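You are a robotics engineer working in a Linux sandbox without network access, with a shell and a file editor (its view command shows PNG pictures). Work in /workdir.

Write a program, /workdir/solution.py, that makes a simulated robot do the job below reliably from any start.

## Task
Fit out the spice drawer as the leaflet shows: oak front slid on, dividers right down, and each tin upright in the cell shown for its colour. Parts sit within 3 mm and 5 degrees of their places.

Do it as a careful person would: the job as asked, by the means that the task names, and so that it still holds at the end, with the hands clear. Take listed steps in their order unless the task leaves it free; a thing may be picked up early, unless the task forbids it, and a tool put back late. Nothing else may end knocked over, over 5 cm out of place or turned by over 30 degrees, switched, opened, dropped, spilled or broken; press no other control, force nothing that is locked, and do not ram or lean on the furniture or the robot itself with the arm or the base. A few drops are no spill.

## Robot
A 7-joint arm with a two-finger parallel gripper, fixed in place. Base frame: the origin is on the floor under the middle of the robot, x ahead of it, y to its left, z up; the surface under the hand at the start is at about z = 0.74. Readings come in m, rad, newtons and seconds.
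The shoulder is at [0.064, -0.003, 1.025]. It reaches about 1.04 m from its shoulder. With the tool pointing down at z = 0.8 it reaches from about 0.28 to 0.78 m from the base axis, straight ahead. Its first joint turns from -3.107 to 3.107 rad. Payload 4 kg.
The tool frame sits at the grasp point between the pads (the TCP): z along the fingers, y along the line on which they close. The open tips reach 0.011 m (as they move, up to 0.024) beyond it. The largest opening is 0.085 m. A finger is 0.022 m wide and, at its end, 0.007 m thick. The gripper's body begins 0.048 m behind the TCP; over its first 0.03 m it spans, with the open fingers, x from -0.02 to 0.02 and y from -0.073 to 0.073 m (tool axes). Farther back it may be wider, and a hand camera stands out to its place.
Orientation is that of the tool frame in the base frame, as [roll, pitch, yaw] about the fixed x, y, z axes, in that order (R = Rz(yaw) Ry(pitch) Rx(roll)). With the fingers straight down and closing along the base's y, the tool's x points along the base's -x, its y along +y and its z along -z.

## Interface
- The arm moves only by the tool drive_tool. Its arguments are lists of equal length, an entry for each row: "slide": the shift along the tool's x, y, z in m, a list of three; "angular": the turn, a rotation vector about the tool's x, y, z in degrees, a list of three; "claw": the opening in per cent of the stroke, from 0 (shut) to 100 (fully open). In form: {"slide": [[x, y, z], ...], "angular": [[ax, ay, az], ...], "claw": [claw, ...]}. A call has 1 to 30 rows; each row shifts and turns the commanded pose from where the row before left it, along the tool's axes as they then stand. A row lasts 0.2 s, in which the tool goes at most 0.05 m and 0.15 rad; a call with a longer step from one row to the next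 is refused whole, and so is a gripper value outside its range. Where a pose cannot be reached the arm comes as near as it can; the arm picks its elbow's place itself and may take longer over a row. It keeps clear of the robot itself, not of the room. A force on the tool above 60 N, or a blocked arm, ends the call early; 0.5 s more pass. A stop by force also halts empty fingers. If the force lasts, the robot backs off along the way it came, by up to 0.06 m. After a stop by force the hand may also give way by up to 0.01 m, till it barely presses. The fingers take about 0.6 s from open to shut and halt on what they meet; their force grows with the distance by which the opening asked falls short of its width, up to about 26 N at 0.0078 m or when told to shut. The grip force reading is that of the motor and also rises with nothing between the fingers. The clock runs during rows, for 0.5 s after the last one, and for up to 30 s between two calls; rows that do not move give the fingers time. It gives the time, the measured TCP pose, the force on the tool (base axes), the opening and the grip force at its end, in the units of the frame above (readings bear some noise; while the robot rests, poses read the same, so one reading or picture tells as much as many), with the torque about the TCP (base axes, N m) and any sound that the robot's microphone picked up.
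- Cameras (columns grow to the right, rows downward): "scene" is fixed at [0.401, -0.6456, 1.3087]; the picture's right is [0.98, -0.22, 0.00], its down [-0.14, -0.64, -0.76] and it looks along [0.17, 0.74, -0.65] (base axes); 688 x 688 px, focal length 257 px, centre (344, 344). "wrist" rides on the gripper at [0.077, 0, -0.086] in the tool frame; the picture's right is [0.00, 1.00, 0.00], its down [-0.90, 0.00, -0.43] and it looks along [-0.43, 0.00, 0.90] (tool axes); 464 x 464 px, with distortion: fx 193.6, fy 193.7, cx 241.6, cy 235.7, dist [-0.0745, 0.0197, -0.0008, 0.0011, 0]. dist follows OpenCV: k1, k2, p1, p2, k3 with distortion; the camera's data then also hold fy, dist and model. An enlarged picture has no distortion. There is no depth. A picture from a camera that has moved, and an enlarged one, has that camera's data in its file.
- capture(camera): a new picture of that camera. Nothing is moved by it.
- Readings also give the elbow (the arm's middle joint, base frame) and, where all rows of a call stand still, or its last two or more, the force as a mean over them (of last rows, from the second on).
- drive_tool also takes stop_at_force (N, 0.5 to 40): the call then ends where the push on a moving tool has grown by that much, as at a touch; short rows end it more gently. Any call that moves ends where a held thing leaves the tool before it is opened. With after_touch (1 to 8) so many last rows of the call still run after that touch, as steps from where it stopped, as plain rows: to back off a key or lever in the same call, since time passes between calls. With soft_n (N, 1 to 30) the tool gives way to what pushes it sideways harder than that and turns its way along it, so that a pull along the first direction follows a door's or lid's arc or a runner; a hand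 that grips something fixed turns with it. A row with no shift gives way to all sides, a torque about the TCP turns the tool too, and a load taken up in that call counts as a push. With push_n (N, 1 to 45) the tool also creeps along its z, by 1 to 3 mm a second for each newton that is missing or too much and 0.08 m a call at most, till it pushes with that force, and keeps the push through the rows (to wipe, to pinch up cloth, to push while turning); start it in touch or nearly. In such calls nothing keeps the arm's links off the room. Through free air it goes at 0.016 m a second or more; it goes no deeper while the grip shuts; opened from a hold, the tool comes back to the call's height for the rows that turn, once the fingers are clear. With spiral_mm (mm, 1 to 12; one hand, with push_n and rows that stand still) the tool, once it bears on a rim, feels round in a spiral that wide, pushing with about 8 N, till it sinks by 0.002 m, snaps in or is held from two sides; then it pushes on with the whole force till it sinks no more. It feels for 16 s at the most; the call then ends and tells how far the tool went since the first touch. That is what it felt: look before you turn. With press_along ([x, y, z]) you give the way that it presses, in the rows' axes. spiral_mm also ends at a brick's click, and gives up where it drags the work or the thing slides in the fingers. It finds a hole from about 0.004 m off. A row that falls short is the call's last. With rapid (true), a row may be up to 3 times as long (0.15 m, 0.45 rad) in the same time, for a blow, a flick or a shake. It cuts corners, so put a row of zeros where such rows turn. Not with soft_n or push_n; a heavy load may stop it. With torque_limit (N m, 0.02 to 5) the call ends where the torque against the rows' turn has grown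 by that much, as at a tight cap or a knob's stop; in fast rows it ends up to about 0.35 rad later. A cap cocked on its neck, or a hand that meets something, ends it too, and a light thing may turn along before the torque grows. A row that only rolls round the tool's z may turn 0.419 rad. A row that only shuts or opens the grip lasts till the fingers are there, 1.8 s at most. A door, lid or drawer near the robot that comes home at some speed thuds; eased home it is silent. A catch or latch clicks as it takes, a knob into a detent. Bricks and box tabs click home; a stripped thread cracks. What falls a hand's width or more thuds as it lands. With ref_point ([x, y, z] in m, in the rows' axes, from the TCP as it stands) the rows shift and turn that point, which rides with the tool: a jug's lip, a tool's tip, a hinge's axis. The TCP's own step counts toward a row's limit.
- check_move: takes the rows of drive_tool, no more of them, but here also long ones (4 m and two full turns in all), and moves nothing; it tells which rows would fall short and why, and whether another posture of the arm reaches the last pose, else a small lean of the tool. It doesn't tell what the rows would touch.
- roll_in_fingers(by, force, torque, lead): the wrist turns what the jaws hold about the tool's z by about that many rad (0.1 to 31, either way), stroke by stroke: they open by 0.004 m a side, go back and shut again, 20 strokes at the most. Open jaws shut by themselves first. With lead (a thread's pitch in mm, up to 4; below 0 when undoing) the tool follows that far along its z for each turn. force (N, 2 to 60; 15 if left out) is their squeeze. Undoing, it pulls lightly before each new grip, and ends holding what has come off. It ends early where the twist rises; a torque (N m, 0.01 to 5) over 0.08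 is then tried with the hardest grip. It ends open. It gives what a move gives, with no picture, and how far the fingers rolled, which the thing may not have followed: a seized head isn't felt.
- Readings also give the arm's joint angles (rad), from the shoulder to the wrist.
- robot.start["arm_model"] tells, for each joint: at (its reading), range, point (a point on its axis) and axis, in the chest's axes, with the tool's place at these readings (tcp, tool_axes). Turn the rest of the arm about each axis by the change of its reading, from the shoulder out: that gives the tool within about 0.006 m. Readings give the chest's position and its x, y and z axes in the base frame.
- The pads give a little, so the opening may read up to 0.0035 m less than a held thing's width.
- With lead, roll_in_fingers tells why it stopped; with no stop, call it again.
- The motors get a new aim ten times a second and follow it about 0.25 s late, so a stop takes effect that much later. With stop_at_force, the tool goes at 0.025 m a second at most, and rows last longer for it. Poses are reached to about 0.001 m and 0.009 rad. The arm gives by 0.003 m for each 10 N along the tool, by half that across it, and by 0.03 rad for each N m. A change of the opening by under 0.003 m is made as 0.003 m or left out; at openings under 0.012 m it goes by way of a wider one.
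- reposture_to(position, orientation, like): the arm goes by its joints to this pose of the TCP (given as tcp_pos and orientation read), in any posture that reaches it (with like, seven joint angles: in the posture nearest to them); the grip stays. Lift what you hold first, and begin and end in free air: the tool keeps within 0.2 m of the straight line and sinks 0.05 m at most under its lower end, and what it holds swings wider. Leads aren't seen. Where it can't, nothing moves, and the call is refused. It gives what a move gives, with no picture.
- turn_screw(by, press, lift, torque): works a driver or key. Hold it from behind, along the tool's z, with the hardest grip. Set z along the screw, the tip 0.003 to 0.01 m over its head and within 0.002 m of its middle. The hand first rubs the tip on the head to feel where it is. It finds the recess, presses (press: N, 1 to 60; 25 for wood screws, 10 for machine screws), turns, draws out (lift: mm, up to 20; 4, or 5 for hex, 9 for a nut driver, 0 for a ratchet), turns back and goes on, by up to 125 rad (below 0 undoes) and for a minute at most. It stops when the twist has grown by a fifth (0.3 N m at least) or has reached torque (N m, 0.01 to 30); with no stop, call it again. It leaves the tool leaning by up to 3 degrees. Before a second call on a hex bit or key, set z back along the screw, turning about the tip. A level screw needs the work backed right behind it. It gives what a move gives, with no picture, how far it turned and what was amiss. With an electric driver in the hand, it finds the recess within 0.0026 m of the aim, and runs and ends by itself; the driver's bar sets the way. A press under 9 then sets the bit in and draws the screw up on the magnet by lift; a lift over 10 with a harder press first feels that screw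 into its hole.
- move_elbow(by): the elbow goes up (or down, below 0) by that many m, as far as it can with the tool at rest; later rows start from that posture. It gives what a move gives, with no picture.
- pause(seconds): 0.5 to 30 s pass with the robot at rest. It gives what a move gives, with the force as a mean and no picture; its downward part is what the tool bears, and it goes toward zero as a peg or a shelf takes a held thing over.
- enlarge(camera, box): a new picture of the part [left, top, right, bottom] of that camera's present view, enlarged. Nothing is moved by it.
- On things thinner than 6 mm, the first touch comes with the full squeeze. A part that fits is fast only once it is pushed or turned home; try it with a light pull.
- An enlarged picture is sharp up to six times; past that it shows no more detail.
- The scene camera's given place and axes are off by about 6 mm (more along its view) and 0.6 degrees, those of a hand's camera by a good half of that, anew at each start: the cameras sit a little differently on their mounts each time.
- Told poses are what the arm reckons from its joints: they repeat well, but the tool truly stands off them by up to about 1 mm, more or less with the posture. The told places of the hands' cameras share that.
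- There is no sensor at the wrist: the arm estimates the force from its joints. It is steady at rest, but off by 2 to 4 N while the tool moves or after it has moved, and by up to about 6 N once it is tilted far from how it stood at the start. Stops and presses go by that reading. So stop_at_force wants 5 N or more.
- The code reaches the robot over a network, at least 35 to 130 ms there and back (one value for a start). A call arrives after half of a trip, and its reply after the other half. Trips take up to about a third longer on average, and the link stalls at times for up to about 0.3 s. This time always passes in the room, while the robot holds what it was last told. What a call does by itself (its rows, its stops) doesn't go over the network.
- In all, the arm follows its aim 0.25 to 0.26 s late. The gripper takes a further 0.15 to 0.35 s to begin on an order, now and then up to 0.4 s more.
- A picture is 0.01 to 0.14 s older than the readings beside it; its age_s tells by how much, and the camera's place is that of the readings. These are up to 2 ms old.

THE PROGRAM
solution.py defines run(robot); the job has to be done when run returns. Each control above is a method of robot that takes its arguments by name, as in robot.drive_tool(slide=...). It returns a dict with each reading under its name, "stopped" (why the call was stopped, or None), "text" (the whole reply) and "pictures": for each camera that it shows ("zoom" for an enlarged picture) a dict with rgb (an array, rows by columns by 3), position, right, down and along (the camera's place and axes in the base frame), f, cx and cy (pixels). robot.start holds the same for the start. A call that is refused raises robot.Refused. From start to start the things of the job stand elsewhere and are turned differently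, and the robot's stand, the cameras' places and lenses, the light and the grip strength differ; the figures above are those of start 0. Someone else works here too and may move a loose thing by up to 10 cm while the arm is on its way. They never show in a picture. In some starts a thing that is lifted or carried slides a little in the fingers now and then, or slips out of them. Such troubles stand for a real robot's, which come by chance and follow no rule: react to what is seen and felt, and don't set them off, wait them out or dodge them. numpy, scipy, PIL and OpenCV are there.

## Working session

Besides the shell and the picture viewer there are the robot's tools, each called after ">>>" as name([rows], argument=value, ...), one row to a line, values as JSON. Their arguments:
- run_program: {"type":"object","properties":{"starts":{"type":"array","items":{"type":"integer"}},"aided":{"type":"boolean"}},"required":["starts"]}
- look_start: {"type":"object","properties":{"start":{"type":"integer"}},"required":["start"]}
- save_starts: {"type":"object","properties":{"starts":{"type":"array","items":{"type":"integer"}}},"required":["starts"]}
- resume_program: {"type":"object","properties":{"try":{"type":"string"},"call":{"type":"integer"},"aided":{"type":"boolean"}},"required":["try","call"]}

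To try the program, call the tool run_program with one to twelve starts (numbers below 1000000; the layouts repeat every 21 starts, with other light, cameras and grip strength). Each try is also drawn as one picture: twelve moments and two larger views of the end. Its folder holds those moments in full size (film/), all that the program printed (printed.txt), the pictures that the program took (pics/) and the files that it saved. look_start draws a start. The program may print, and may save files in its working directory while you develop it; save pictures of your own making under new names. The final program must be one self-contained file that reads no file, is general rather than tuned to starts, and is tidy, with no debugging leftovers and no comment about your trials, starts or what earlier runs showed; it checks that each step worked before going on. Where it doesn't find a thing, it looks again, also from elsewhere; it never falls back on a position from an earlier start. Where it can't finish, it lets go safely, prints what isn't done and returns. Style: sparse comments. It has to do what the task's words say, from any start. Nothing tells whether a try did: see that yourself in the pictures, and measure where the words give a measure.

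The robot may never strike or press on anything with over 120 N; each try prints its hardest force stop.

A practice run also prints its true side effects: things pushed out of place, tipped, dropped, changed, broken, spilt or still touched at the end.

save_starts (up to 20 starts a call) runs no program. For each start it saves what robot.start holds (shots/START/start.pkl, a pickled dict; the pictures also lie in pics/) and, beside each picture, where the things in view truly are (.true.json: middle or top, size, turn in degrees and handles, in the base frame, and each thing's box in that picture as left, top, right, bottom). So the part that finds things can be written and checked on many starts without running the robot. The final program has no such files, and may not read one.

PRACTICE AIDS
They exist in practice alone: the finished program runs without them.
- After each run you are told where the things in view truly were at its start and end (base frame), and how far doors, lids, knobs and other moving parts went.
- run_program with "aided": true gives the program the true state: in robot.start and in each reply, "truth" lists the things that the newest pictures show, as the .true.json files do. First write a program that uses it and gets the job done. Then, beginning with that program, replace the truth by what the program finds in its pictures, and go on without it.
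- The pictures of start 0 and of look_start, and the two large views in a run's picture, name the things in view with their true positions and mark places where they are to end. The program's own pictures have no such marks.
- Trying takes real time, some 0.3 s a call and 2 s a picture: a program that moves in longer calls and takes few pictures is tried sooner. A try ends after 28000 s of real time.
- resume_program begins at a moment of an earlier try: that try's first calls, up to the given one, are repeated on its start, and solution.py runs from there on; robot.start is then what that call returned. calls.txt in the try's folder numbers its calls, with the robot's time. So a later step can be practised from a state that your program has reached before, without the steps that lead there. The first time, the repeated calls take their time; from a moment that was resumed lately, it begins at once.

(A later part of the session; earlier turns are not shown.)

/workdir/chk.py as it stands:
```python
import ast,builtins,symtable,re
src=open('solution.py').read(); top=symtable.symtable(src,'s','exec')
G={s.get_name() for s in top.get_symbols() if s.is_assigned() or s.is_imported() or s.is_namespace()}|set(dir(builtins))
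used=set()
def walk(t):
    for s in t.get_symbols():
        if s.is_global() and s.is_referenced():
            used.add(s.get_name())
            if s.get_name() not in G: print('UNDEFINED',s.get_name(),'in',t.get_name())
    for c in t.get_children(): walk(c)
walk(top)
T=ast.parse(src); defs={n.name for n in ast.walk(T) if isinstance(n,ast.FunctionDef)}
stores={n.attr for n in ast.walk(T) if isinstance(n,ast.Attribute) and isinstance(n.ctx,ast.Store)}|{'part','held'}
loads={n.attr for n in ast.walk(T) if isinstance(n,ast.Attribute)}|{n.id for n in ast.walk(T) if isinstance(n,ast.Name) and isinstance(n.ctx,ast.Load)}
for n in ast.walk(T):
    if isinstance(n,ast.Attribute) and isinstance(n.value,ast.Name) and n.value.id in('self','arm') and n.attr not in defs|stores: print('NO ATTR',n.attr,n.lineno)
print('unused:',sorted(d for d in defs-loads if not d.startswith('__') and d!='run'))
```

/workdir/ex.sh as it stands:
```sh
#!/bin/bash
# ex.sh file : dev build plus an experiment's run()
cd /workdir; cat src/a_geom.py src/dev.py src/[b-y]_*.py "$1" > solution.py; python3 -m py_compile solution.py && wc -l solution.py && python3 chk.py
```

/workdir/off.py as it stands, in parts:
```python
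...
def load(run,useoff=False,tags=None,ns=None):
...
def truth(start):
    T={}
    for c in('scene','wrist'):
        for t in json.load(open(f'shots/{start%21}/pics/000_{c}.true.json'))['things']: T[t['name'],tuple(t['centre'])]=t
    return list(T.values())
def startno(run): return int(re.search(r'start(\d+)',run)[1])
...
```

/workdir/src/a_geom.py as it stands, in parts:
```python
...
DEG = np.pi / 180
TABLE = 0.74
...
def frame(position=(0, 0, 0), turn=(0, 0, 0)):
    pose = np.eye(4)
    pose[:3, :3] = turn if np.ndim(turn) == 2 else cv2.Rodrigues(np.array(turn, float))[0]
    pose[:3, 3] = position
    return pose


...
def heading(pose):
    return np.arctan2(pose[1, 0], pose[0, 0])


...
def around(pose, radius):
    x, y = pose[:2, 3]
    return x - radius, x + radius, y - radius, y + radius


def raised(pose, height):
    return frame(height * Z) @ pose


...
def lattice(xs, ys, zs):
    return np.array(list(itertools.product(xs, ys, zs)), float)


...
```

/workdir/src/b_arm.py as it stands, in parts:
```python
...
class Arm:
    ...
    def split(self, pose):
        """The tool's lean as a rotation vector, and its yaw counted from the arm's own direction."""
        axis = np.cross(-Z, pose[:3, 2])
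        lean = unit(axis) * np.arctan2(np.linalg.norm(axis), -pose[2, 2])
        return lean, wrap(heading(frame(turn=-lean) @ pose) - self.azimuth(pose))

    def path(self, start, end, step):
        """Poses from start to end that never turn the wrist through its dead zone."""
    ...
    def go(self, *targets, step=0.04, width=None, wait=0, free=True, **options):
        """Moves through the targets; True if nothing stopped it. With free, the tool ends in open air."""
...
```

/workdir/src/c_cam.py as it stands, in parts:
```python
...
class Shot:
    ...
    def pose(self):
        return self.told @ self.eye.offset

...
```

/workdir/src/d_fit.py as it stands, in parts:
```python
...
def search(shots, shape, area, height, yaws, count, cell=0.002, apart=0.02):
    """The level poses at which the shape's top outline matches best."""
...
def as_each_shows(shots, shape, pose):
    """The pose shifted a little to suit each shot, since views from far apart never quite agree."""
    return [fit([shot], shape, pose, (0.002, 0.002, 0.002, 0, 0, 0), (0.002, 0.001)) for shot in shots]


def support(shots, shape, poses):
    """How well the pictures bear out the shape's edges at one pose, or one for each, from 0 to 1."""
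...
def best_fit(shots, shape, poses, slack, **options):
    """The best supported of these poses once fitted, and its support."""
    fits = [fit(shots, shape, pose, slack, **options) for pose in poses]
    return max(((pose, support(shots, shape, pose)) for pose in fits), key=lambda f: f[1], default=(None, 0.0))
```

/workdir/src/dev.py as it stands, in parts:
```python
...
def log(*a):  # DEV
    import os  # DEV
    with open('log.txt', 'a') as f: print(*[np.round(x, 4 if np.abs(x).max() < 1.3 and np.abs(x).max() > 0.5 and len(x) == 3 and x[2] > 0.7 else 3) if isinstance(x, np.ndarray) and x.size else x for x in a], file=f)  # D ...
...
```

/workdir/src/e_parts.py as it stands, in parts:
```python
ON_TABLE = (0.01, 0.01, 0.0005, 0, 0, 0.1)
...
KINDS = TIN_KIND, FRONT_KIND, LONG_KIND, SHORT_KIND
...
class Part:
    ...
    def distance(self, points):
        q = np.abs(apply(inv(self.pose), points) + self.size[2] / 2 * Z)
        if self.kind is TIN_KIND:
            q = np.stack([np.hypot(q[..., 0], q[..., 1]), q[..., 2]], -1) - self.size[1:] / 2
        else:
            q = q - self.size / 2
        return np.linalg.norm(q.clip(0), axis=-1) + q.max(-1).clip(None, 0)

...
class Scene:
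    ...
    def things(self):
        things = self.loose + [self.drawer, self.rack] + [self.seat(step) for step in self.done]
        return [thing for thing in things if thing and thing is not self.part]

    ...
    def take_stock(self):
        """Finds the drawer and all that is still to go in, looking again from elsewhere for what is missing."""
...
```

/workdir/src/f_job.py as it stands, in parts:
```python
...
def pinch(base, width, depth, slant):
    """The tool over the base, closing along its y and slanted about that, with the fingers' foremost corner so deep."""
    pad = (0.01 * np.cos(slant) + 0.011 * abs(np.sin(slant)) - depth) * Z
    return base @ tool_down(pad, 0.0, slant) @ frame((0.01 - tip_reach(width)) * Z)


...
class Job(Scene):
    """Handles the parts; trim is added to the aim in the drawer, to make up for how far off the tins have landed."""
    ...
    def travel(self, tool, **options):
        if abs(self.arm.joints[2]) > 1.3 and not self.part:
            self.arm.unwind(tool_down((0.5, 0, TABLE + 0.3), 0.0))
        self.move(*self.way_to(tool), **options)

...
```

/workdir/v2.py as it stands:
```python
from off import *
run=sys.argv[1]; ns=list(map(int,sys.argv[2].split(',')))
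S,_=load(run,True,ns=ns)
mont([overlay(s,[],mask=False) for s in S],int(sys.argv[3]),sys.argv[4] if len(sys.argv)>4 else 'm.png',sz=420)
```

View /workdir/m.png

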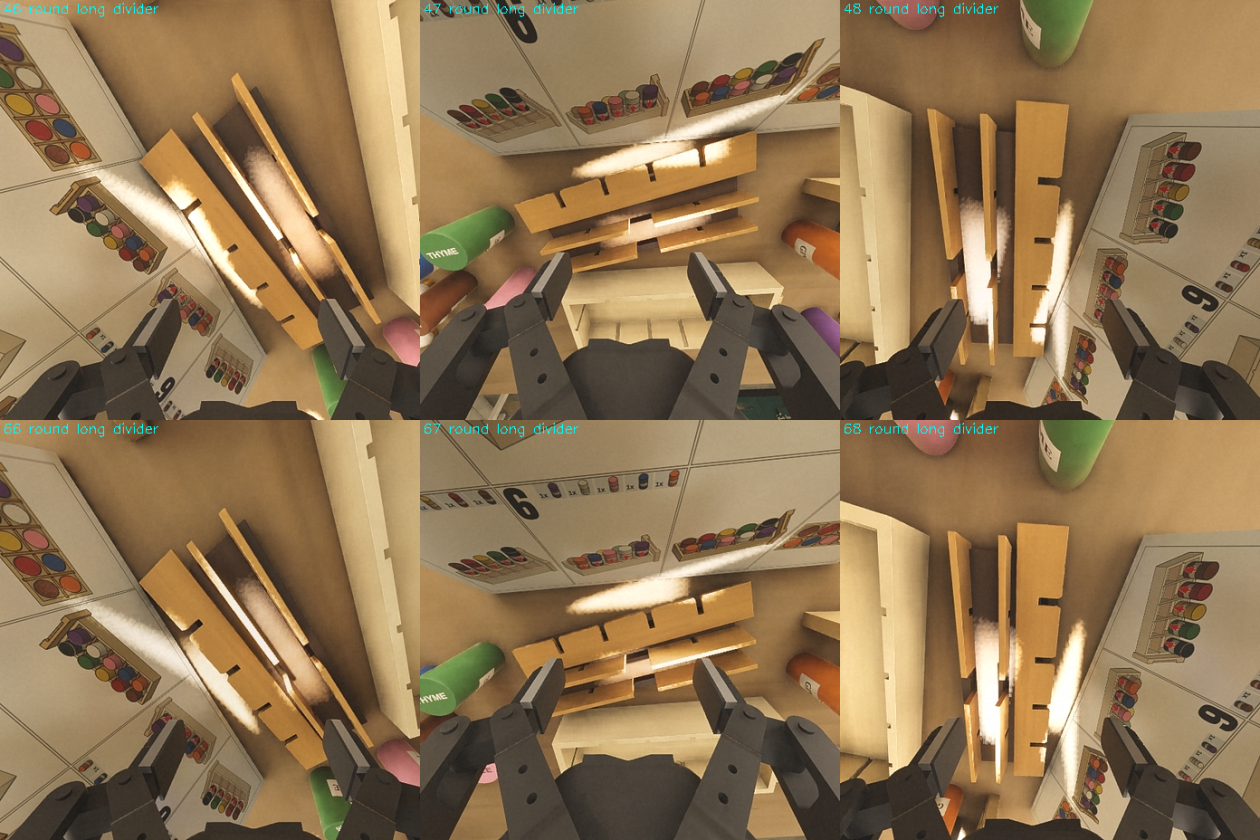

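```bash
cd /workdir && python3 - <<'E'
import glob,re
for f in sorted(glob.glob('runs/*/log.txt')):
    L=open(f).read().split('\n')
    for i,l in enumerate(L):
        if l.startswith('grasp') and re.search(r'\] 0\.044 ',l):
            gos=[x for x in L[i+1:i+8]]
            if not gos[0].startswith('   go'): continue
            out=[x for x in gos if x.startswith('TROUBLE')]
            ws=[re.search(r' w (\S+)',x)[1] for x in gos if x.startswith('   go')][:5]
            ms=[re.search(r'miss \[([^\]]*)\]',x)[1].split()[-1] for x in gos if x.startswith('   go')][:3]
            print(f[5:-8],re.sub(r'\s+',' ',l)[6:105],ws,ms,out[:1])
E
sed -n 395,420p runs/032_start68/log.txt | cut -c1-150; grep -n 'closer long' runs/032_start68/log.txt
```

```text
024_start1 short divider 7.02 [ 0.6957 -0.0723 0.7834] yaw 65 lean [-33.898 16.038 0. ] 0.044 0.05599999999999 ['0.056', '0.056', '0.0439', '0.0439', '0.0439'] ['0.039', '-0.319', '0.121'] []
024_start3 short divider 12.16 [0.7052 0.1472 0.7868] yaw 83 lean [ -9.363 -22.073 0. ] 0.044 0.04999999999999 ['0.0501', '0.0504', '0.0', '0.014', '0.014'] ['2.034', '2.57', '1.849'] ['TROUBLE 396.4 the fingers missed the short divider']
024_start3 short divider 6.87 [0.732 0.1339 0.7834] yaw 81 lean [37.026 -5.945 0. ] 0.044 0.055999999999999994 ['0.0564', '0.0564', '0.0439', '0.0439', '0.0439'] ['-0.84', '-0.919', '-0.904'] []
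024_start7 short divider 6.89 [0.7508 0.034 0.7834] yaw 84 lean [37.32 -3.665 0. ] 0.044 0.055999999999999994  ['0.0564', '0.0564', '0.0', '0.014', '0.014'] ['1.82', '1.2813', '6.021'] ['TROUBLE 363.9 the fingers missed the short divider']
024_start7 short divider 6.89 [0.7651 0.0342 0.7834] yaw 84 lean [37.305 -3.823 0. ] 0.044 0.05599999999999999 ['0.056', '0.056', '0.044', '0.044', '0.044'] ['-0.559', '-1.019', '-0.591'] []
032_start68 long divider 8.08 [ 0.789 -0.101 0.7834] yaw -76 lean [-37.219 -5.355 0. ] 0.044 0.0559999999999999 ['0.0564', '0.0564', '0.0', '0.014', '0.014'] ['0.116', '-0.118', '3.657'] ['TROUBLE 260.3 the fingers missed the long divider']
032_start68 long divider 9.51 [ 0.7768 -0.1044 0.7834] yaw -76 lean [-37.218 -5.365 0. ] 0.044 0.04999999999999 ['0.0499', '0.0497', '0.0', '0.014', '0.014'] ['0.121', '0.15', '3.871'] ['TROUBLE 409.1 the fingers missed the long divider']
   shot 89 round short divider
   go 557.2 [0.7587 0.0151 0.8834] miss [0.477 0.275 0.411] [ 0.087  0.118 -0.039] F [ 0.  -0.8  1.5] w 0.0853 el 1.19 q [-0.   1.2 -0.2  0.4  0.2  1.
== round short divider
   shot 90 round short divider
   go 560.8 [0.7283 0.036  0.8834] miss [ 0.731 -0.072  0.359] [ 0.034 -0.114 -0.099] F [-0.3  0.2  2.3] w 0.0853 el 1.23 q [-0.1  1.1 -0.5  0.7  0.4 
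== round short divider
   shot 91 round short divider
near short divider [0.7362 0.0149 0.7604] -81 91 support 0.50 square 0.48 0.82
  final 0.51
  part tin [ 0.686  -0.3154  0.8253] 0.0 0 ginger
  part tin [0.6306 0.1278 0.8253] 0.0 0 mace
  part tin [ 0.693  -0.3955  0.8252] 0.0 0 nutmeg
  part tin [ 0.4905 -0.4045  0.8251] 0.0 0 juniper
  part tin [ 0.4907 -0.4832  0.825 ] 0.0 0 turmeric
  part tin [0.7118 0.226  0.8252] -0.0 0 poppy seed
  part tin [0.3935 0.0499 0.8252] 0.0 0 paprika
  part tin [0.7416 0.1357 0.8252] 0.0 0 thyme
  part tin [0.6328 0.244  0.8252] -0.0 0 cinnamon
  part tin [0.5622 0.2119 0.8251] -0.0 0 cloves
  part oak front [ 0.7553 -0.3768  0.8322] 85.8 0 
  part long divider [ 0.7244 -0.0923  0.7885] 99.4 0 
  part short divider [ 0.7018 -0.1581  0.7893] 99.6 0 
  part short divider [ 0.677  -0.0086  0.7892] 99.1 0 
  part short divider [ 0.7437 -0.1658  0.761 ] 99.2 90 
  part short divider [0.7144 0.0112 0.761 ] -80.6 90 
grasp long divider 1.03 [ 0.725  -0.096   0.7875] yaw 99 lean [15.787  2.601 -0.   ] 0.006 0.022 pad [-3.837  0.    -0.974]
163:closer long divider [ 0.7376 -0.0842  0.7889] 0.29 0.3
173:closer long divider [ 0.7338 -0.0655  0.789 ] 0.29 0.27
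184:closer long divider [ 0.7458 -0.1245  0.7888] 0.3 0.3
260:closer long divider [ 0.7387 -0.0895  0.7892] 0.27 0.31
270:closer long divider [ 0.7309 -0.0652  0.789 ] 0.25 0.2
280:closer long divider [ 0.6954 -0.0678  0.7888] 0.27 0.25
356:closer long divider [ 0.6922 -0.098   0.7889] 0.3 0.31
366:closer long divider [ 0.7244 -0.0923  0.7885] 0.3 0.35
472:closer long divider [ 0.7243 -0.0922  0.7888] 0.32 0.37
578:closer long divider [ 0.7242 -0.0927  0.7881] 0.31 0.34
```

```bash
cd /workdir && sed -n 343,402p runs/032_start68/log.txt | grep -v '   go' | cut -c1-150; python3 v2.py runs/032_start68 80,81,82,83,84,85 3 m.png
```

```text
drawer far [ 0.5671 -0.1092  0.7984] 0.79
find tin [0.72 0.68 0.59 0.69 0.67 0.67 0.48 0.53 0.58 0.56 0.21 0.22 0.19 0.1  0.12 0.12 0.11 0.15]
find oak front [0.54 0.16 0.19 0.16 0.21 0.12 0.24 0.15 0.25]
find long divider [0.3  0.3  0.3  0.26 0.28 0.24 0.25 0.31 0.29]
== round long divider
   shot 77 round long divider
== round long divider
   shot 78 round long divider
== round long divider
   shot 79 round long divider
closer long divider [ 0.6922 -0.098   0.7889] 0.3 0.31
== round long divider
   shot 80 round long divider
== round long divider
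   shot 81 round long divider
== round long divider
   shot 82 round long divider
closer long divider [ 0.7244 -0.0923  0.7885] 0.3 0.35
find short divider [0.63 0.69 0.68 0.59 0.3  0.17 0.29 0.38 0.32 0.41 0.26 0.28]
== round short divider
   shot 83 round short divider
== round short divider
   shot 84 round short divider
== round short divider
   shot 85 round short divider
closer short divider [ 0.723  -0.1217  0.7888] 0.32 0.28
near short divider [ 0.7687 -0.1616  0.7619] 97 76 support 0.38 square 0.35 0.78
  final 0.35
== round short divider
   shot 86 round short divider
== round short divider
   shot 87 round short divider
== round short divider
   shot 88 round short divider
near short divider [ 0.7656 -0.1623  0.7601] 99 89 support 0.47 square 0.44 0.82
  final 0.47
near short divider [0.7359 0.0147 0.7647] -81 81 support 0.44 square 0.45 0.63
  final 0.45
== round short divider
   shot 89 round short divider
== round short divider
   shot 90 round short divider
== round short divider
   shot 91 round short divider
near short divider [0.7362 0.0149 0.7604] -81 91 support 0.50 square 0.48 0.82
```

View /workdir/m.png

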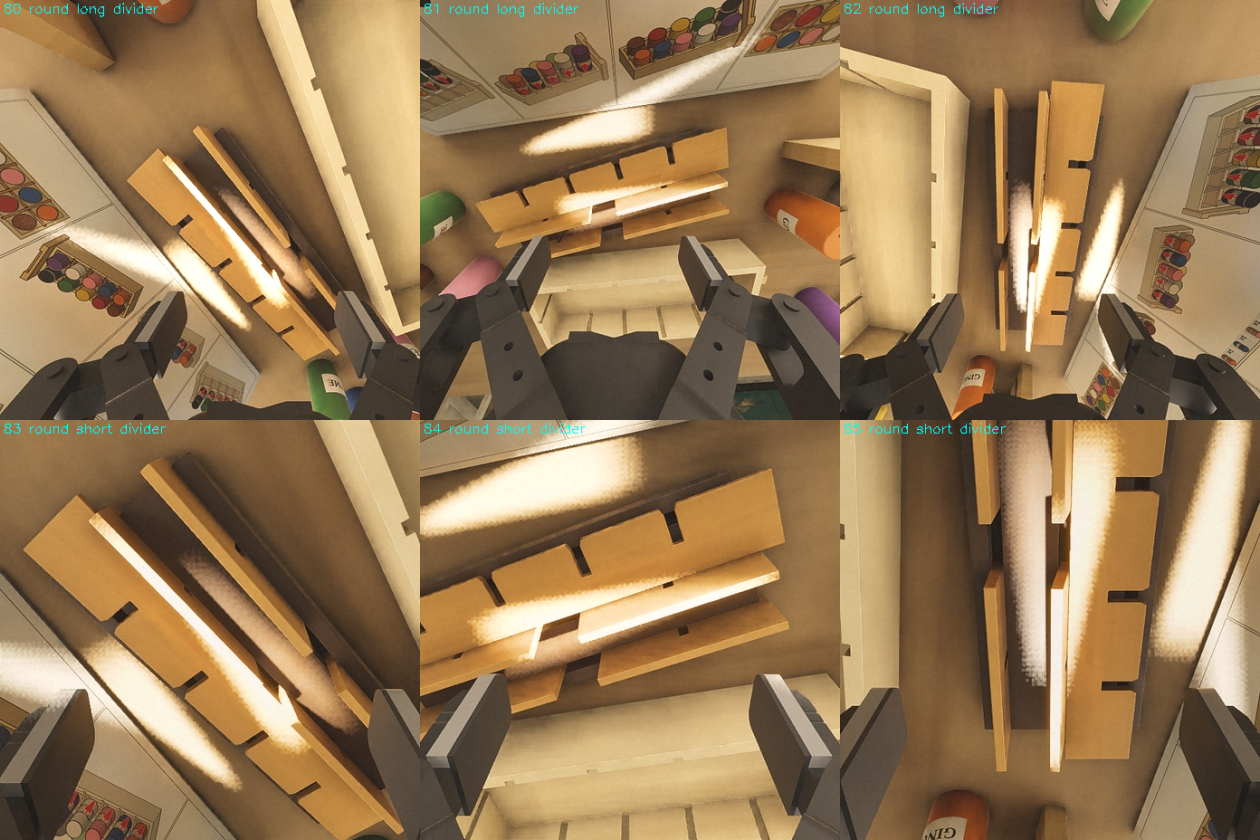

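```bash
cd /workdir && cp -r src src_bak6 && cat > dev/e13.py <<'E'


def run(robot):
    """Dev: touches the table with slanted fingers."""
    job = Job(robot); arm = job.arm
    job.take_stock()
    spots = lattice(np.arange(0.45, 0.7, 0.02), np.arange(-0.6, 0.3, 0.02), [TABLE + 0.02])
    spot = max(spots, key=lambda s: min(t.distance(s[None]).min() for t in job.things()))
    print(spot)
    for slant in (0, 15, 30, 37.5, 45, -37.5):
        for w in (0.05,):
            tool = pinch(frame([*spot[:2], TABLE], 90 * DEG * Z), w, 0.0, slant * DEG)
            job.travel(tool, width=w)
            arm.go(raised(tool, 0.008))
            arm.go(raised(tool, -0.008), step=0.0005, stop_at_force=6, free=False)
            print(slant, 'z', round((arm.pose[2, 3] - tool[2, 3]) * 1e3, 2), arm.force, arm.width, arm.stopped)
            arm.go(raised(arm.aim, -0.002), step=0.001, wait=2, free=False)
            print('    ', round((arm.pose[2, 3] - tool[2, 3]) * 1e3, 2), arm.force, arm.width, arm.stopped)
            arm.go(raised(arm.aim, 0.03))
E
./ex.sh dev/e13.py
```

```text
1631 solution.py
unused: []
```

>>> run_program(starts=[68])

```text
start 68: the program ran to its end; ended at 122 s after 58 calls; force stops 0; side effects: none; picture: runs/033_start68/film.png
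truly, at the start (base frame, m): oak drawer front middle [0.757, -0.377, 0.786], turned -4.0 degrees; long divider middle [0.774, -0.068, 0.767], turned -79.0 degrees; short divider middle [0.715, -0.157, 0.767], turned -79.0 degrees; short divider middle [0.685, -0.008, 0.767], turned -79.0 degrees; short divider middle [0.752, -0.15, 0.767], turned -79.0 degrees; short divider middle [0.722, -0.001, 0.767], turned -79.0 degrees; cinnamon tin middle [0.634, 0.244, 0.782], turned -95.0 degrees; paprika tin middle [0.395, 0.049, 0.782], turned -102.0 degrees; turmeric tin middle [0.491, -0.484, 0.782], turned -70.0 degrees; thyme tin middle [0.743, 0.135, 0.782], turned -82.0 degrees; cloves tin middle [0.564, 0.212, 0.782], turned -87.0 degrees; ginger tin middle [0.687, -0.316, 0.782], turned -126.0 degrees; poppy seeds tin middle [0.713, 0.226, 0.782], turned -77.0 degrees; mace tin middle [0.632, 0.127, 0.782], turned -87.0 degrees; nutmeg tin middle [0.694, -0.397, 0.782], turned -82.0 degrees; juniper tin middle [0.491, -0.405, 0.782], turned -87.0 degrees
truly, at the end (base frame, m): long divider middle [0.774, -0.068, 0.767], turned -79.0 degrees; short divider middle [0.715, -0.157, 0.767], turned -79.0 degrees; short divider middle [0.685, -0.008, 0.767], turned -79.0 degrees; short divider middle [0.752, -0.15, 0.767], turned -79.0 degrees; short divider middle [0.722, -0.001, 0.767], turned -79.0 degrees; cinnamon tin middle [0.634, 0.244, 0.782], turned -95.0 degrees; turmeric tin middle [0.491, -0.484, 0.782], turned -70.0 degrees; thyme tin middle [0.743, 0.135, 0.782], turned -82.0 degrees; cloves tin middle [0.564, 0.212, 0.782], turned -87.0 degrees; ginger tin middle [0.687, -0.316, 0.782], turned -126.0 degrees; poppy seeds tin middle [0.713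, 0.226, 0.782], turned -77.0 degrees; mace tin middle [0.632, 0.127, 0.782], turned -87.0 degrees; nutmeg tin middle [0.694, -0.397, 0.782], turned -82.0 degrees; juniper tin middle [0.491, -0.405, 0.782], turned -87.0 degrees; large scone ring middle [0.618, -0.725, 0.757], turned 90.0 degrees; small scone ring middle [0.488, -0.73, 0.757], turned 90.0 degrees
[ 0.65 -0.6   0.76]
0 z 7.06 [-1.4  0.9  3.6] 0.0504 stopped in row 12: the force on the tool changed by as much as was asked; the commanded pose now lies on the row's line, as far along as the tool got
     7.06 [-0.8  0.5  5.3] 0.0504 None
15 z 7.62 [-0.6  0.9  3.6] 0.0504 stopped in row 11: the force on the tool changed by as much as was asked; the commanded pose now lies on the row's line, as far along as the tool got
     7.62 [-0.7  0.4  4.7] 0.0504 None
30 z 5.44 [-1.6  1.2  4.6] 0.0507 stopped in row 16: the force on the tool changed by as much as was asked; the commanded pose now lies on the row's line, as far along as the tool got
     5.24 [-2.6  0.9  5.5] 0.0507 None
37.5 z 5.55 [-0.1  0.   4.3] 0.0507 stopped in row 18: the force on the tool changed by as much as was asked; the commanded pose now lies on the row's line, as far along as the tool got
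     4.65 [-1.2 -0.7  4.6] 0.0512 None
45 z 8.36 [-0.5 -1.1  3.3] 0.0504 stopped in row 12: the force on the tool changed by as much as was asked; the commanded pose now lies on the row's line, as far along as the tool got
     7.26 [-0.9 -0.9  5.1] 0.0507 None
-37.5 z -2.35 [-3.   2.6  7.8] 0.0507 None
     -2.35 [-2.4  2.2  9.3] 0.0504 None
```

View /workdir/runs/033_start68/film.png

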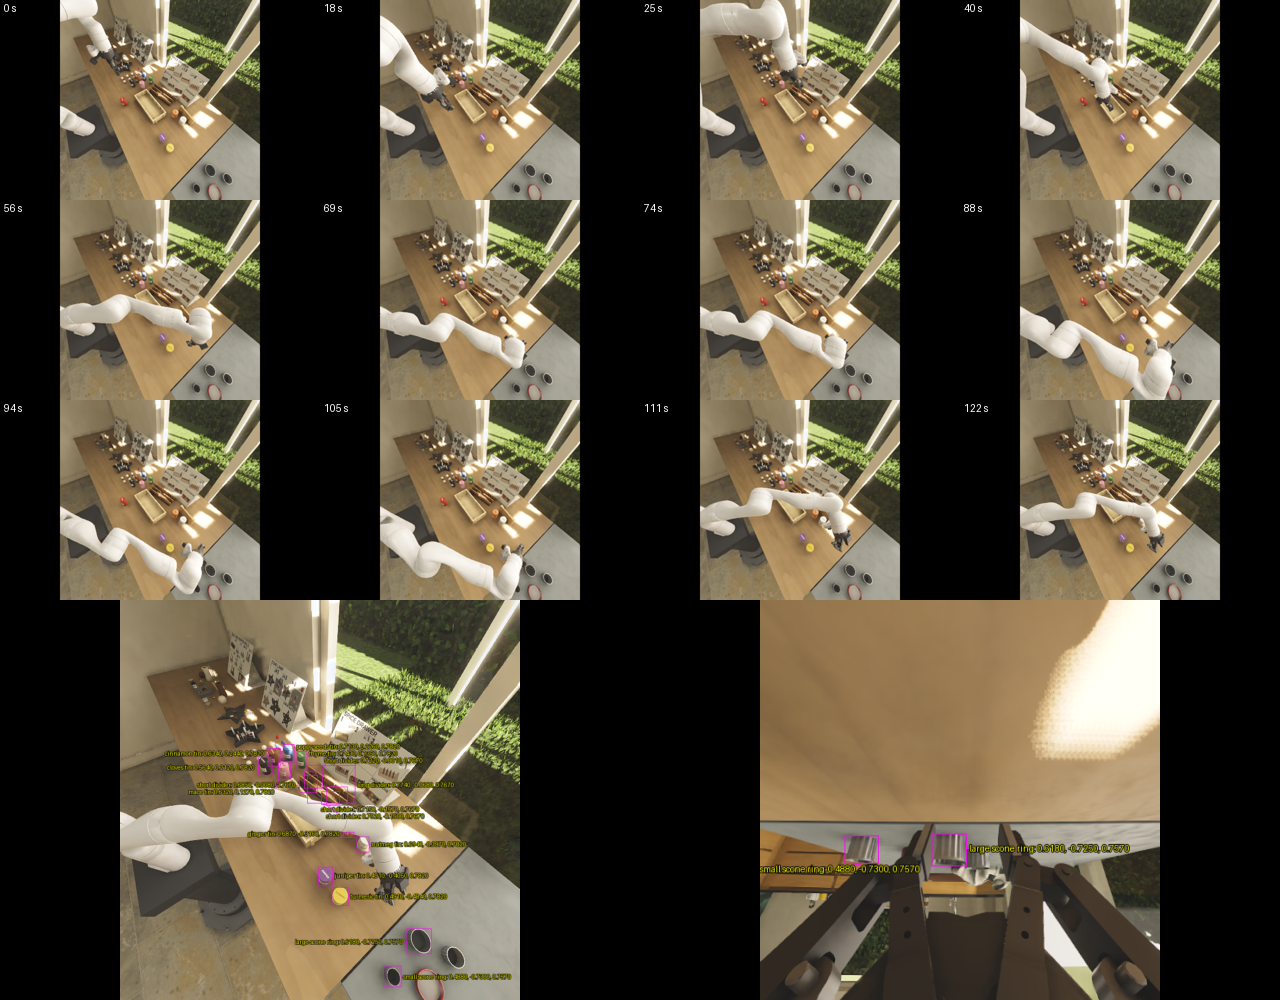

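```bash
cd /workdir && sed -i 's/np.arange(0.45, 0.7, 0.02), np.arange(-0.6, 0.3, 0.02)/np.arange(0.4, 0.5, 0.02), np.arange(-0.33, 0.0, 0.02)/; s/(0, 15, 30, 37.5, 45, -37.5)/(0, 15, 30, 37.5, 45, -37.5, 0)/' dev/e13.py && sed -i 's/    job.take_stock()/    job.arm.unwind(tool_down((0.42, -0.27, 0.95), 0.0))/; s/    spot = max(.*/    spot = np.array([0.41, -0.27])/' dev/e13.py && ./ex.sh dev/e13.py
```

```text
1631 solution.py
unused: []
```

>>> run_program(starts=[68])

```text
start 68: the program ran to its end; ended at 84 s after 37 calls; force stops 0; side effects: none; picture: runs/034_start68/film.png
truly, at the start (base frame, m): oak drawer front middle [0.757, -0.377, 0.786], turned -4.0 degrees; long divider middle [0.774, -0.068, 0.767], turned -79.0 degrees; short divider middle [0.715, -0.157, 0.767], turned -79.0 degrees; short divider middle [0.685, -0.008, 0.767], turned -79.0 degrees; short divider middle [0.752, -0.15, 0.767], turned -79.0 degrees; short divider middle [0.722, -0.001, 0.767], turned -79.0 degrees; cinnamon tin middle [0.634, 0.244, 0.782], turned -95.0 degrees; paprika tin middle [0.395, 0.049, 0.782], turned -102.0 degrees; turmeric tin middle [0.491, -0.484, 0.782], turned -70.0 degrees; thyme tin middle [0.743, 0.135, 0.782], turned -82.0 degrees; cloves tin middle [0.564, 0.212, 0.782], turned -87.0 degrees; ginger tin middle [0.687, -0.316, 0.782], turned -126.0 degrees; poppy seeds tin middle [0.713, 0.226, 0.782], turned -77.0 degrees; mace tin middle [0.632, 0.127, 0.782], turned -87.0 degrees; nutmeg tin middle [0.694, -0.397, 0.782], turned -82.0 degrees; juniper tin middle [0.491, -0.405, 0.782], turned -87.0 degrees
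truly, at the end (base frame, m): oak drawer front middle [0.757, -0.377, 0.786], turned -4.0 degrees; long divider middle [0.774, -0.068, 0.767], turned -79.0 degrees; short divider middle [0.715, -0.157, 0.767], turned -79.0 degrees; short divider middle [0.685, -0.008, 0.767], turned -79.0 degrees; short divider middle [0.752, -0.15, 0.767], turned -79.0 degrees; short divider middle [0.722, -0.001, 0.767], turned -79.0 degrees; cinnamon tin middle [0.634, 0.244, 0.782], turned -95.0 degrees; paprika tin middle [0.395, 0.049, 0.782], turned -102.0 degrees; turmeric tin middle [0.491, -0.484, 0.782], turned -70.0 degrees; thyme tin middle [0.743, 0.135, 0.782], turned -82.0 degrees; cloves tin middle [0.564, 0.212, 0.782], turned -87.0 degrees; ginger tin middle [0.687, -0.316, 0.782], turned -126.0 degrees; poppy seeds tin middle [0.713, 0.226, 0.782], turned -77.0 degrees; mace tin middle [0.632, 0.127, 0.782], turned -87.0 degrees; nutmeg tin middle [0.694, -0.397, 0.782], turned -82.0 degrees; juniper tin middle [0.491, -0.405, 0.782], turned -87.0 degrees
[ 0.41 -0.27]
0 z -0.74 [0.4 1.  1.6] 0.0504 stopped in row 23: the force on the tool changed by as much as was asked; the commanded pose now lies on the row's line, as far along as the tool got
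     -0.74 [-0.5  1.6  5.7] 0.0504 None
15 z -0.78 [0.4 0.6 2.3] 0.0499 stopped in row 22: the force on the tool changed by as much as was asked; the commanded pose now lies on the row's line, as far along as the tool got
     -0.98 [-0.4  1.2  6.3] 0.0504 None
30 z -0.56 [-0.8  1.8 -0.2] 0.0504 stopped in row 24: the force on the tool changed by as much as was asked; the commanded pose now lies on the row's line, as far along as the tool got
     -0.66 [-1.5  2.4  4. ] 0.0504 None
37.5 z -0.75 [0.4 1.2 1.5] 0.0504 stopped in row 23: the force on the tool changed by as much as was asked; the commanded pose now lies on the row's line, as far along as the tool got
     -0.85 [-0.3  1.6  5.6] 0.0504 None
45 z -0.84 [0.  0.5 1.4] 0.0504 stopped in row 24: the force on the tool changed by as much as was asked; the commanded pose now lies on the row's line, as far along as the tool got
     -0.94 [-0.4  1.3  5.6] 0.0504 None
-37.5 z -0.85 [ 1.1 -0.9  3.4] 0.0504 stopped in row 23: the force on the tool changed by as much as was asked; the commanded pose now lies on the row's line, as far along as the tool got
     -0.95 [ 0.7 -0.4  7.8] 0.0504 None
0 z -0.84 [ 0.2 -0.3  2.8] 0.0504 stopped in row 22: the force on the tool changed by as much as was asked; the commanded pose now lies on the row's line, as far along as the tool got
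     -0.94 [-0.3  0.3  6.4] 0.0504 None
```

```bash
cd /workdir && python3 - <<'E'
import glob,re
import numpy as np
rows=[]
for f in sorted(glob.glob('runs/0[23]*/log.txt')):
    L=open(f).read().split('\n')
    g=lambda k:[l for l in L if l.startswith(k)]
    if not g('find short') or not g('find long'): continue
    s=sorted(map(float,re.findall(r'[\d.]+',g('find short')[0].split('[')[1])))[::-1]
    l=sorted(map(float,re.findall(r'[\d.]+',g('find long')[0].split('[')[1])))[::-1]
    rows.append((f[5:-8].split('_')[1],l[:2],s[:6]))
seen=set()
for r in rows[::-1]:
    if r[0] in seen: continue
    seen.add(r[0]); print(*r)
E
for s in 63 72; do grep -v '   go\|   shot\|== \|part tin\|find tin\|find oak\|part oak' runs/032_start$s/log.txt | cut -c1-130 | sed -n 1,75p > /tmp/l$s.txt; done; grep -n 'find short\|closer\|near\|TROUBLE\|part short' /tmp/l63.txt | head -50
```

```text
start68 [0.54, 0.39] [0.71, 0.71, 0.65, 0.63, 0.52, 0.48]
start72 [0.47, 0.33] [0.6, 0.59, 0.57, 0.56, 0.49, 0.38]
start71 [0.56, 0.4] [0.73, 0.72, 0.72, 0.68, 0.48, 0.47]
start66 [0.55, 0.37] [0.7, 0.65, 0.64, 0.63, 0.47, 0.45]
start64 [0.55, 0.33] [0.68, 0.67, 0.64, 0.62, 0.53, 0.45]
start63 [0.51, 0.34] [0.61, 0.6, 0.56, 0.56, 0.46, 0.45]
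start70 [0.52, 0.35] [0.66, 0.65, 0.64, 0.63, 0.49, 0.46]
start69 [0.57, 0.42] [0.72, 0.7, 0.68, 0.65, 0.53, 0.51]
start67 [0.56, 0.44] [0.73, 0.7, 0.7, 0.69, 0.49, 0.49]
start65 [0.53, 0.36] [0.68, 0.62, 0.6, 0.55, 0.49, 0.38]
start74 [0.43, 0.28] [0.54, 0.52, 0.52, 0.52, 0.4, 0.39]
start60 [0.6, 0.39] [0.81, 0.76, 0.74, 0.72, 0.53, 0.49]
start59 [0.36, 0.29] [0.62, 0.54, 0.53, 0.44, 0.34, 0.33]
start2 [0.49, 0.33] [0.73, 0.59, 0.59, 0.57, 0.43, 0.36]
start75 [0.45, 0.3] [0.65, 0.63, 0.56, 0.56, 0.45, 0.43]
start61 [0.54, 0.32] [0.69, 0.65, 0.63, 0.62, 0.39, 0.37]
start58 [0.53, 0.36] [0.7, 0.69, 0.67, 0.65, 0.43, 0.42]
start57 [0.56, 0.36] [0.7, 0.67, 0.66, 0.62, 0.5, 0.49]
start56 [0.56, 0.43] [0.68, 0.67, 0.65, 0.65, 0.52, 0.46]
start9 [0.65, 0.45] [0.77, 0.72, 0.67, 0.66, 0.57, 0.54]
start8 [0.57, 0.42] [0.73, 0.72, 0.69, 0.66, 0.47, 0.46]
start16 [0.51, 0.33] [0.76, 0.7, 0.7, 0.68, 0.5, 0.47]
start13 [0.52, 0.36] [0.67, 0.62, 0.59, 0.55, 0.45, 0.44]
start10 [0.58, 0.39] [0.73, 0.73, 0.71, 0.69, 0.53, 0.49]
start7 [0.6, 0.38] [0.71, 0.71, 0.7, 0.7, 0.51, 0.48]
start5 [0.56, 0.37] [0.74, 0.73, 0.73, 0.69, 0.55, 0.52]
start4 [0.55, 0.39] [0.69, 0.68, 0.67, 0.65, 0.5, 0.44]
start3 [0.59, 0.4] [0.75, 0.7, 0.68, 0.66, 0.55, 0.52]
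start1 [0.57, 0.35] [0.72, 0.68, 0.66, 0.64, 0.45, 0.44]
start0 [0.54, 0.34] [0.75, 0.72, 0.61, 0.57, 0.53, 0.45]
start6 [0.53, 0.41] [0.71, 0.68, 0.65, 0.6, 0.51, 0.41]
start55 [0.57, 0.41] [0.71, 0.7, 0.7, 0.67, 0.47, 0.44]
start54 [0.5, 0.33] [0.66, 0.66, 0.64, 0.6, 0.43, 0.41]
start53 [0.57, 0.37] [0.76, 0.76, 0.72, 0.71, 0.54, 0.5]
start52 [0.59, 0.41] [0.78, 0.7, 0.7, 0.66, 0.54, 0.53]
start51 [0.59, 0.42] [0.73, 0.71, 0.71, 0.71, 0.65, 0.58]
start50 [0.57, 0.42] [0.71, 0.69, 0.69, 0.68, 0.46, 0.45]
start48 [0.43, 0.31] [0.63, 0.63, 0.57, 0.56, 0.42, 0.41]
start47 [0.52, 0.35] [0.7, 0.67, 0.65, 0.63, 0.51, 0.46]
start44 [0.56, 0.39] [0.72, 0.7, 0.68, 0.68, 0.51, 0.5]
start42 [0.48, 0.32] [0.69, 0.61, 0.59, 0.59, 0.43, 0.4]
4:find short divider [0.61 0.6  0.56 0.46 0.56 0.39 0.23 0.23 0.24 0.45 0.26 0.22]
5:closer short divider [0.7408 0.0666 0.7891] 0.56 0.67
6:closer short divider [0.703  0.0635 0.7888] 0.56 0.61
8:  part short divider [ 0.7153 -0.0889  0.7892] 94.7 0 
9:  part short divider [ 0.7531 -0.0859  0.7893] 94.7 0 
10:  part short divider [0.7408 0.0666 0.7891] 94.7 0 
11:  part short divider [0.703  0.0635 0.7888] 94.6 0 
15:TROUBLE 96.7 dropped on purpose
18:find short divider [0.63 0.65 0.61 0.53 0.56 0.46 0.26 0.24 0.25 0.41 0.3  0.51]
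19:closer short divider [0.7034 0.0624 0.7894] 0.56 0.65
21:  part short divider [ 0.715  -0.0885  0.7892] 94.6 0 
22:  part short divider [ 0.7529 -0.0856  0.7892] 94.6 0 
23:  part short divider [0.7408 0.0669 0.789 ] 94.5 0 
24:  part short divider [0.7034 0.0624 0.7894] 94.4 0 
38:TROUBLE 216.7 dropped on purpose
40:find short divider [0.57 0.6  0.58 0.4  0.29 0.44 0.23 0.17 0.28 0.28 0.44 0.42]
41:closer short divider [ 0.7145 -0.0832  0.7889] 0.57 0.68
42:closer short divider [0.7028 0.0628 0.7892] 0.58 0.65
43:closer short divider [0.7375 0.065  0.789 ] 0.29 0.37
44:near short divider [ 0.6662 -0.0331  0.7394] 94 95 support 0.31 square 0.23 0.03
46:near short divider [ 0.776  -0.0287  0.7908] 91 23 support 0.36 square 0.00 0.03
48:near short divider [0.7411 0.0667 0.7672] 94 2 support 0.51 square 0.45 0.45
50:near short divider [0.741  0.066  0.7676] 94 1 support 0.48 square 0.48 0.36
52:  part short divider [ 0.7523 -0.0859  0.7892] 94.4 0 
53:  part short divider [ 0.7145 -0.0832  0.7889] 94.6 0 
54:  part short divider [0.7028 0.0628 0.7892] 94.4 0 
55:  part short divider [0.7406 0.0658 0.789 ] 94.4 0 
```

```bash
cd /workdir && cat t24.py; nproc; grep -c '^closer' runs/0[23]*/log.txt | awk -F: '{s+=$2} END {print s}'
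```

```text
from off import *
import sys
K={k.name:k for k in KINDS}
def sup2(shots, shape, pose, give):
    total, count = np.zeros(3), np.zeros(3)
    for shot in shots:
        own = fit([shot], shape, pose, (give,)*3+(0,)*3, (0.002, 0.001)) if give else pose
        points, along, uv, normals, scale = project_edges(shot, shape, own)
        if len(points) >= 6:
            near = max(0.8, 0.0005 * np.median(scale))
            shift, trust = nearest_edges(shot, uv, normals, 2 * near)
            group = np.abs(along).argmax(1)
            total += np.bincount(group, trust * np.exp(-0.5 * (shift / near) ** 2), 3)
            count += np.bincount(group, minlength=3)
    say = np.sqrt(count)
    return float(np.exp(say @ np.log(total / (count + 3) + 0.03) / say.sum())) if count.any() else 0.0
cases=[]
for lg in sorted(glob.glob('runs/*/log.txt')):
    run=os.path.dirname(lg); shots=[]; seen=set()
    if int(run[5:8])<20: continue
    for l in open(lg):
        if l.startswith('   shot'): shots=(shots+[int(l.split()[1])]) if 'round' in l else []
        elif l.startswith('closer'):
            m=re.match(r'closer (.*?) \[(.*?)\] (\S+) (\S+)',l); p=np.array(m[2].split(),float); key=(m[1],round(p[0],2),round(p[1],2))
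            if key not in seen: cases.append((run,shots[-3:],m[1],p,float(m[3]),float(m[4])))
            seen.add(key); shots=[]
print(len(cases))
def work(c):
    run,ns,name,p,far,cl=c; kind=K[name]
    S,_=load(run,True,ns=ns)
    poses=search(S,kind.stored,(p[0]-.004,p[0]+.004,p[1]-.004,p[1]+.004),kind.height,kind.yaws,1)
    if not poses: return c,None
    pose,sc=best_fit(S,kind.stored,poses,ON_TABLE)
    return c,[sup2(S,kind.stored,pose,g) for g in (0,0.0005,0.001,0.002)]
from multiprocessing import Pool
with Pool(2) as P: R=P.map(work,cases)
pickle.dump(R,open('closer.pkl','wb'))
for name in K:
    print(name)
    print(' | '.join('%s %.2f:'%(c[0][6:].replace('_start','/'),c[4])+' '.join('%d'%round(100*x) for x in r) for c,r in sorted([x for x in R if x[1] and x[0][2]==name],key=lambda x:x[1][0])))
2
268
```

```bash
cd /workdir && cat > t25.py <<'E'
from off import *
K={k.name:k for k in KINDS}
cases=[]
for lg in sorted(glob.glob('runs/*/log.txt')):
    run=os.path.dirname(lg); shots=[]; seen=set(); parts=[]
    if int(run[5:8])<20: continue
    for l in open(lg):
        if l.startswith('   shot'): shots=(shots+[int(l.split()[1])]) if 'round' in l else []
        elif l.startswith('closer') and 'divider' in l:
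            m=re.match(r'closer (.*?) \[(.*?)\] (\S+) (\S+)',l); p=np.array(m[2].split(),float); key=(m[1],round(p[0],3),round(p[1],2))
            if key not in seen: cases.append((run,shots[-3:],m[1],p,float(m[3]),float(m[4])))
            seen.add(key); shots=[]
print(len(cases))
def work(c):
    run,ns,name,p,far,cl=c; kind=K[name]
    S,_=load(run,True,ns=ns)
    T=[t for t in truth(startno(run)) if t['name'].startswith(name)]
    d=min(np.linalg.norm(np.array(t['centre'][:2])-p[:2]) for t in T) if T else 9
    g0=search(S,kind.stored,(p[0]-.001,p[0]+.0011,p[1]-.001,p[1]+.0011),kind.height,kind.yaws,1)
    if not g0: return c,d,None
    p0=frame([p[0],p[1],kind.height],heading(g0[0])*Z)
    out=[]
    for G in ([p0],[p0]+search(S,kind.stored,around(p0,0.012),kind.height,[heading(p0)],2,0.001,0.003)):
        pose,sc=best_fit(S,kind.stored,G,ON_TABLE)
        out.append(max(sc,support(S,kind.stored,as_each_shows(S,kind.stored,pose))))
    d2=min(np.linalg.norm(np.array(t['centre'][:2])-pose[:2,3]) for t in T) if T else 9
    return c,d,out,d2
from multiprocessing import Pool
with Pool(2) as P: R=P.map(work,cases)
for name in ('long divider','short divider'):
    print(name)
    print(' | '.join('%s d%d>%d L%d %d>%d'%(r[0][0][6:].replace('_start','/'),r[1]*1e3,r[3]*1e3,r[0][5]*100,r[2][0]*100,r[2][1]*100) for r in sorted([x for x in R if x[2] and x[0][2]==name],key=lambda x:x[2][1])))
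E
time python3 t25.py
```

```text
104
long divider
24/4 d607>615 L7 5>7 | 24/4 d132>132 L14 13>14 | 24/4 d29>24 L14 16>16 | 24/4 d30>24 L13 14>16 | 32/68 d43>43 L20 19>19 | 32/68 d78>78 L25 24>24 | 24/4 d85>90 L25 24>25 | 32/68 d40>42 L27 23>26 | 32/68 d55>55 L35 27>27 | 24/0 d91>91 L28 29>29 | 32/68 d63>55 L30 28>29 | 24/0 d77>77 L28 30>30 | 32/68 d41>41 L31 31>30 | 32/68 d87>87 L31 31>31 | 24/0 d40>40 L30 31>31 | 24/0 d76>76 L26 25>32 | 32/68 d39>41 L30 27>32 | 22/2 d0>0 L34 41>41 | 29/59 d2>2 L42 44>44 | 28/59 d1>1 L42 44>44 | 23/2 d0>0 L41 45>45 | 28/74 d0>0 L43 47>47 | 29/74 d0>0 L42 48>48 | 29/74 d0>0 L46 48>48 | 31/63 d0>0 L51 51>51 | 20/48 d0>0 L51 52>52 | 28/75 d0>0 L53 57>57
short divider
24/4 d128>121 L12 10>11 | 24/0 d31>34 L12 10>13 | 24/4 d7>7 L19 15>15 | 24/4 d194>194 L20 17>17 | 24/4 d5>5 L17 17>17 | 24/4 d5>5 L18 18>18 | 24/7 d71>76 L14 12>20 | 24/4 d6>6 L18 21>21 | 24/4 d4>5 L28 22>22 | 23/6 d35>38 L20 19>23 | 32/72 d177>175 L14 24>24 | 32/68 d36>36 L28 20>24 | 24/4 d195>192 L18 19>26 | 24/0 d2>3 L32 30>31 | 32/63 d3>3 L35 34>35 | 23/6 d3>2 L34 36>37 | 32/63 d3>3 L37 36>37 | 24/1 d19>19 L41 40>40 | 24/1 d19>19 L38 42>42 | 22/2 d0>0 L40 53>53 | 29/2 d1>1 L39 56>56 | 32/72 d4>1 L28 28>58 | 28/59 d10>10 L73 58>58 | 23/2 d0>0 L55 59>59 | 32/72 d0>0 L60 59>59 | 29/2 d0>0 L52 60>60 | 24/3 d6>6 L57 60>60 | 32/72 d0>0 L60 60>60 | 32/63 d0>0 L61 60>60 | 22/2 d0>0 L50 61>61 | 32/72 d1>1 L61 61>61 | 30/72 d0>0 L61 61>61 | 32/72 d3>1 L28 28>61 | 30/72 d0>0 L62 61>62 | 29/2 d0>0 L47 61>62 | 32/72 d0>0 L63 62>62 | 20/48 d1>0 L61 63>63 | 29/74 d0>0 L59 64>64 | 22/2 d0>0 L51 64>64 | 29/2 d1>1 L48 65>65 | 29/74 d0>0 L59 65>65 | 28/74 d0>0 L51 65>65 | 20/48 d0>0 L57 65>65 | 29/59 d0>0 L61 65>65 | 30/63 d0>0 L66 65>65 | 23/2 d0>0 L51 65>65 | 31/63 d0>0 L66 65>65 | 32/63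 d2>2 L66 66>66 | 23/2 d0>0 L57 66>66 | 32/63 d0>0 L67 66>66 | 29/59 d1>1 L62 67>67 | 20/48 d0>0 L64 67>67 | 28/59 d1>1 L56 67>67 | 32/63 d4>4 L68 67>67 | 28/74 d0>0 L57 67>67 | 29/59 d1>1 L65 68>67 | 29/74 d0>0 L60 67>67 | 25/13 d0>0 L66 68>68 | 28/59 d0>0 L59 68>68 | 29/74 d0>0 L61 68>68 | 28/74 d0>0 L60 68>68 | 29/59 d1>1 L67 68>69 | 28/74 d1>1 L63 68>69 | 28/74 d0>0 L61 69>69 | 29/74 d1>1 L56 68>69 | 24/0 d0>0 L66 70>70 | 30/65 d1>1 L71 70>70 | 24/0 d0>0 L63 72>72 | 23/0 d0>0 L71 73>73 | 28/74 d0>0 L62 77>74 | 28/75 d0>0 L66 75>75 | 29/74 d0>0 L62 75>75 | 20/44 d1>0 L68 77>77 | 32/68 d1>1 L78 78>78 | 28/75 d1>1 L71 78>78 | 32/68 d3>1 L34 79>79 | 30/66 d0>0 L80 80>80
real	0m16.072s
user	0m28.955s
sys	0m1.722s
```

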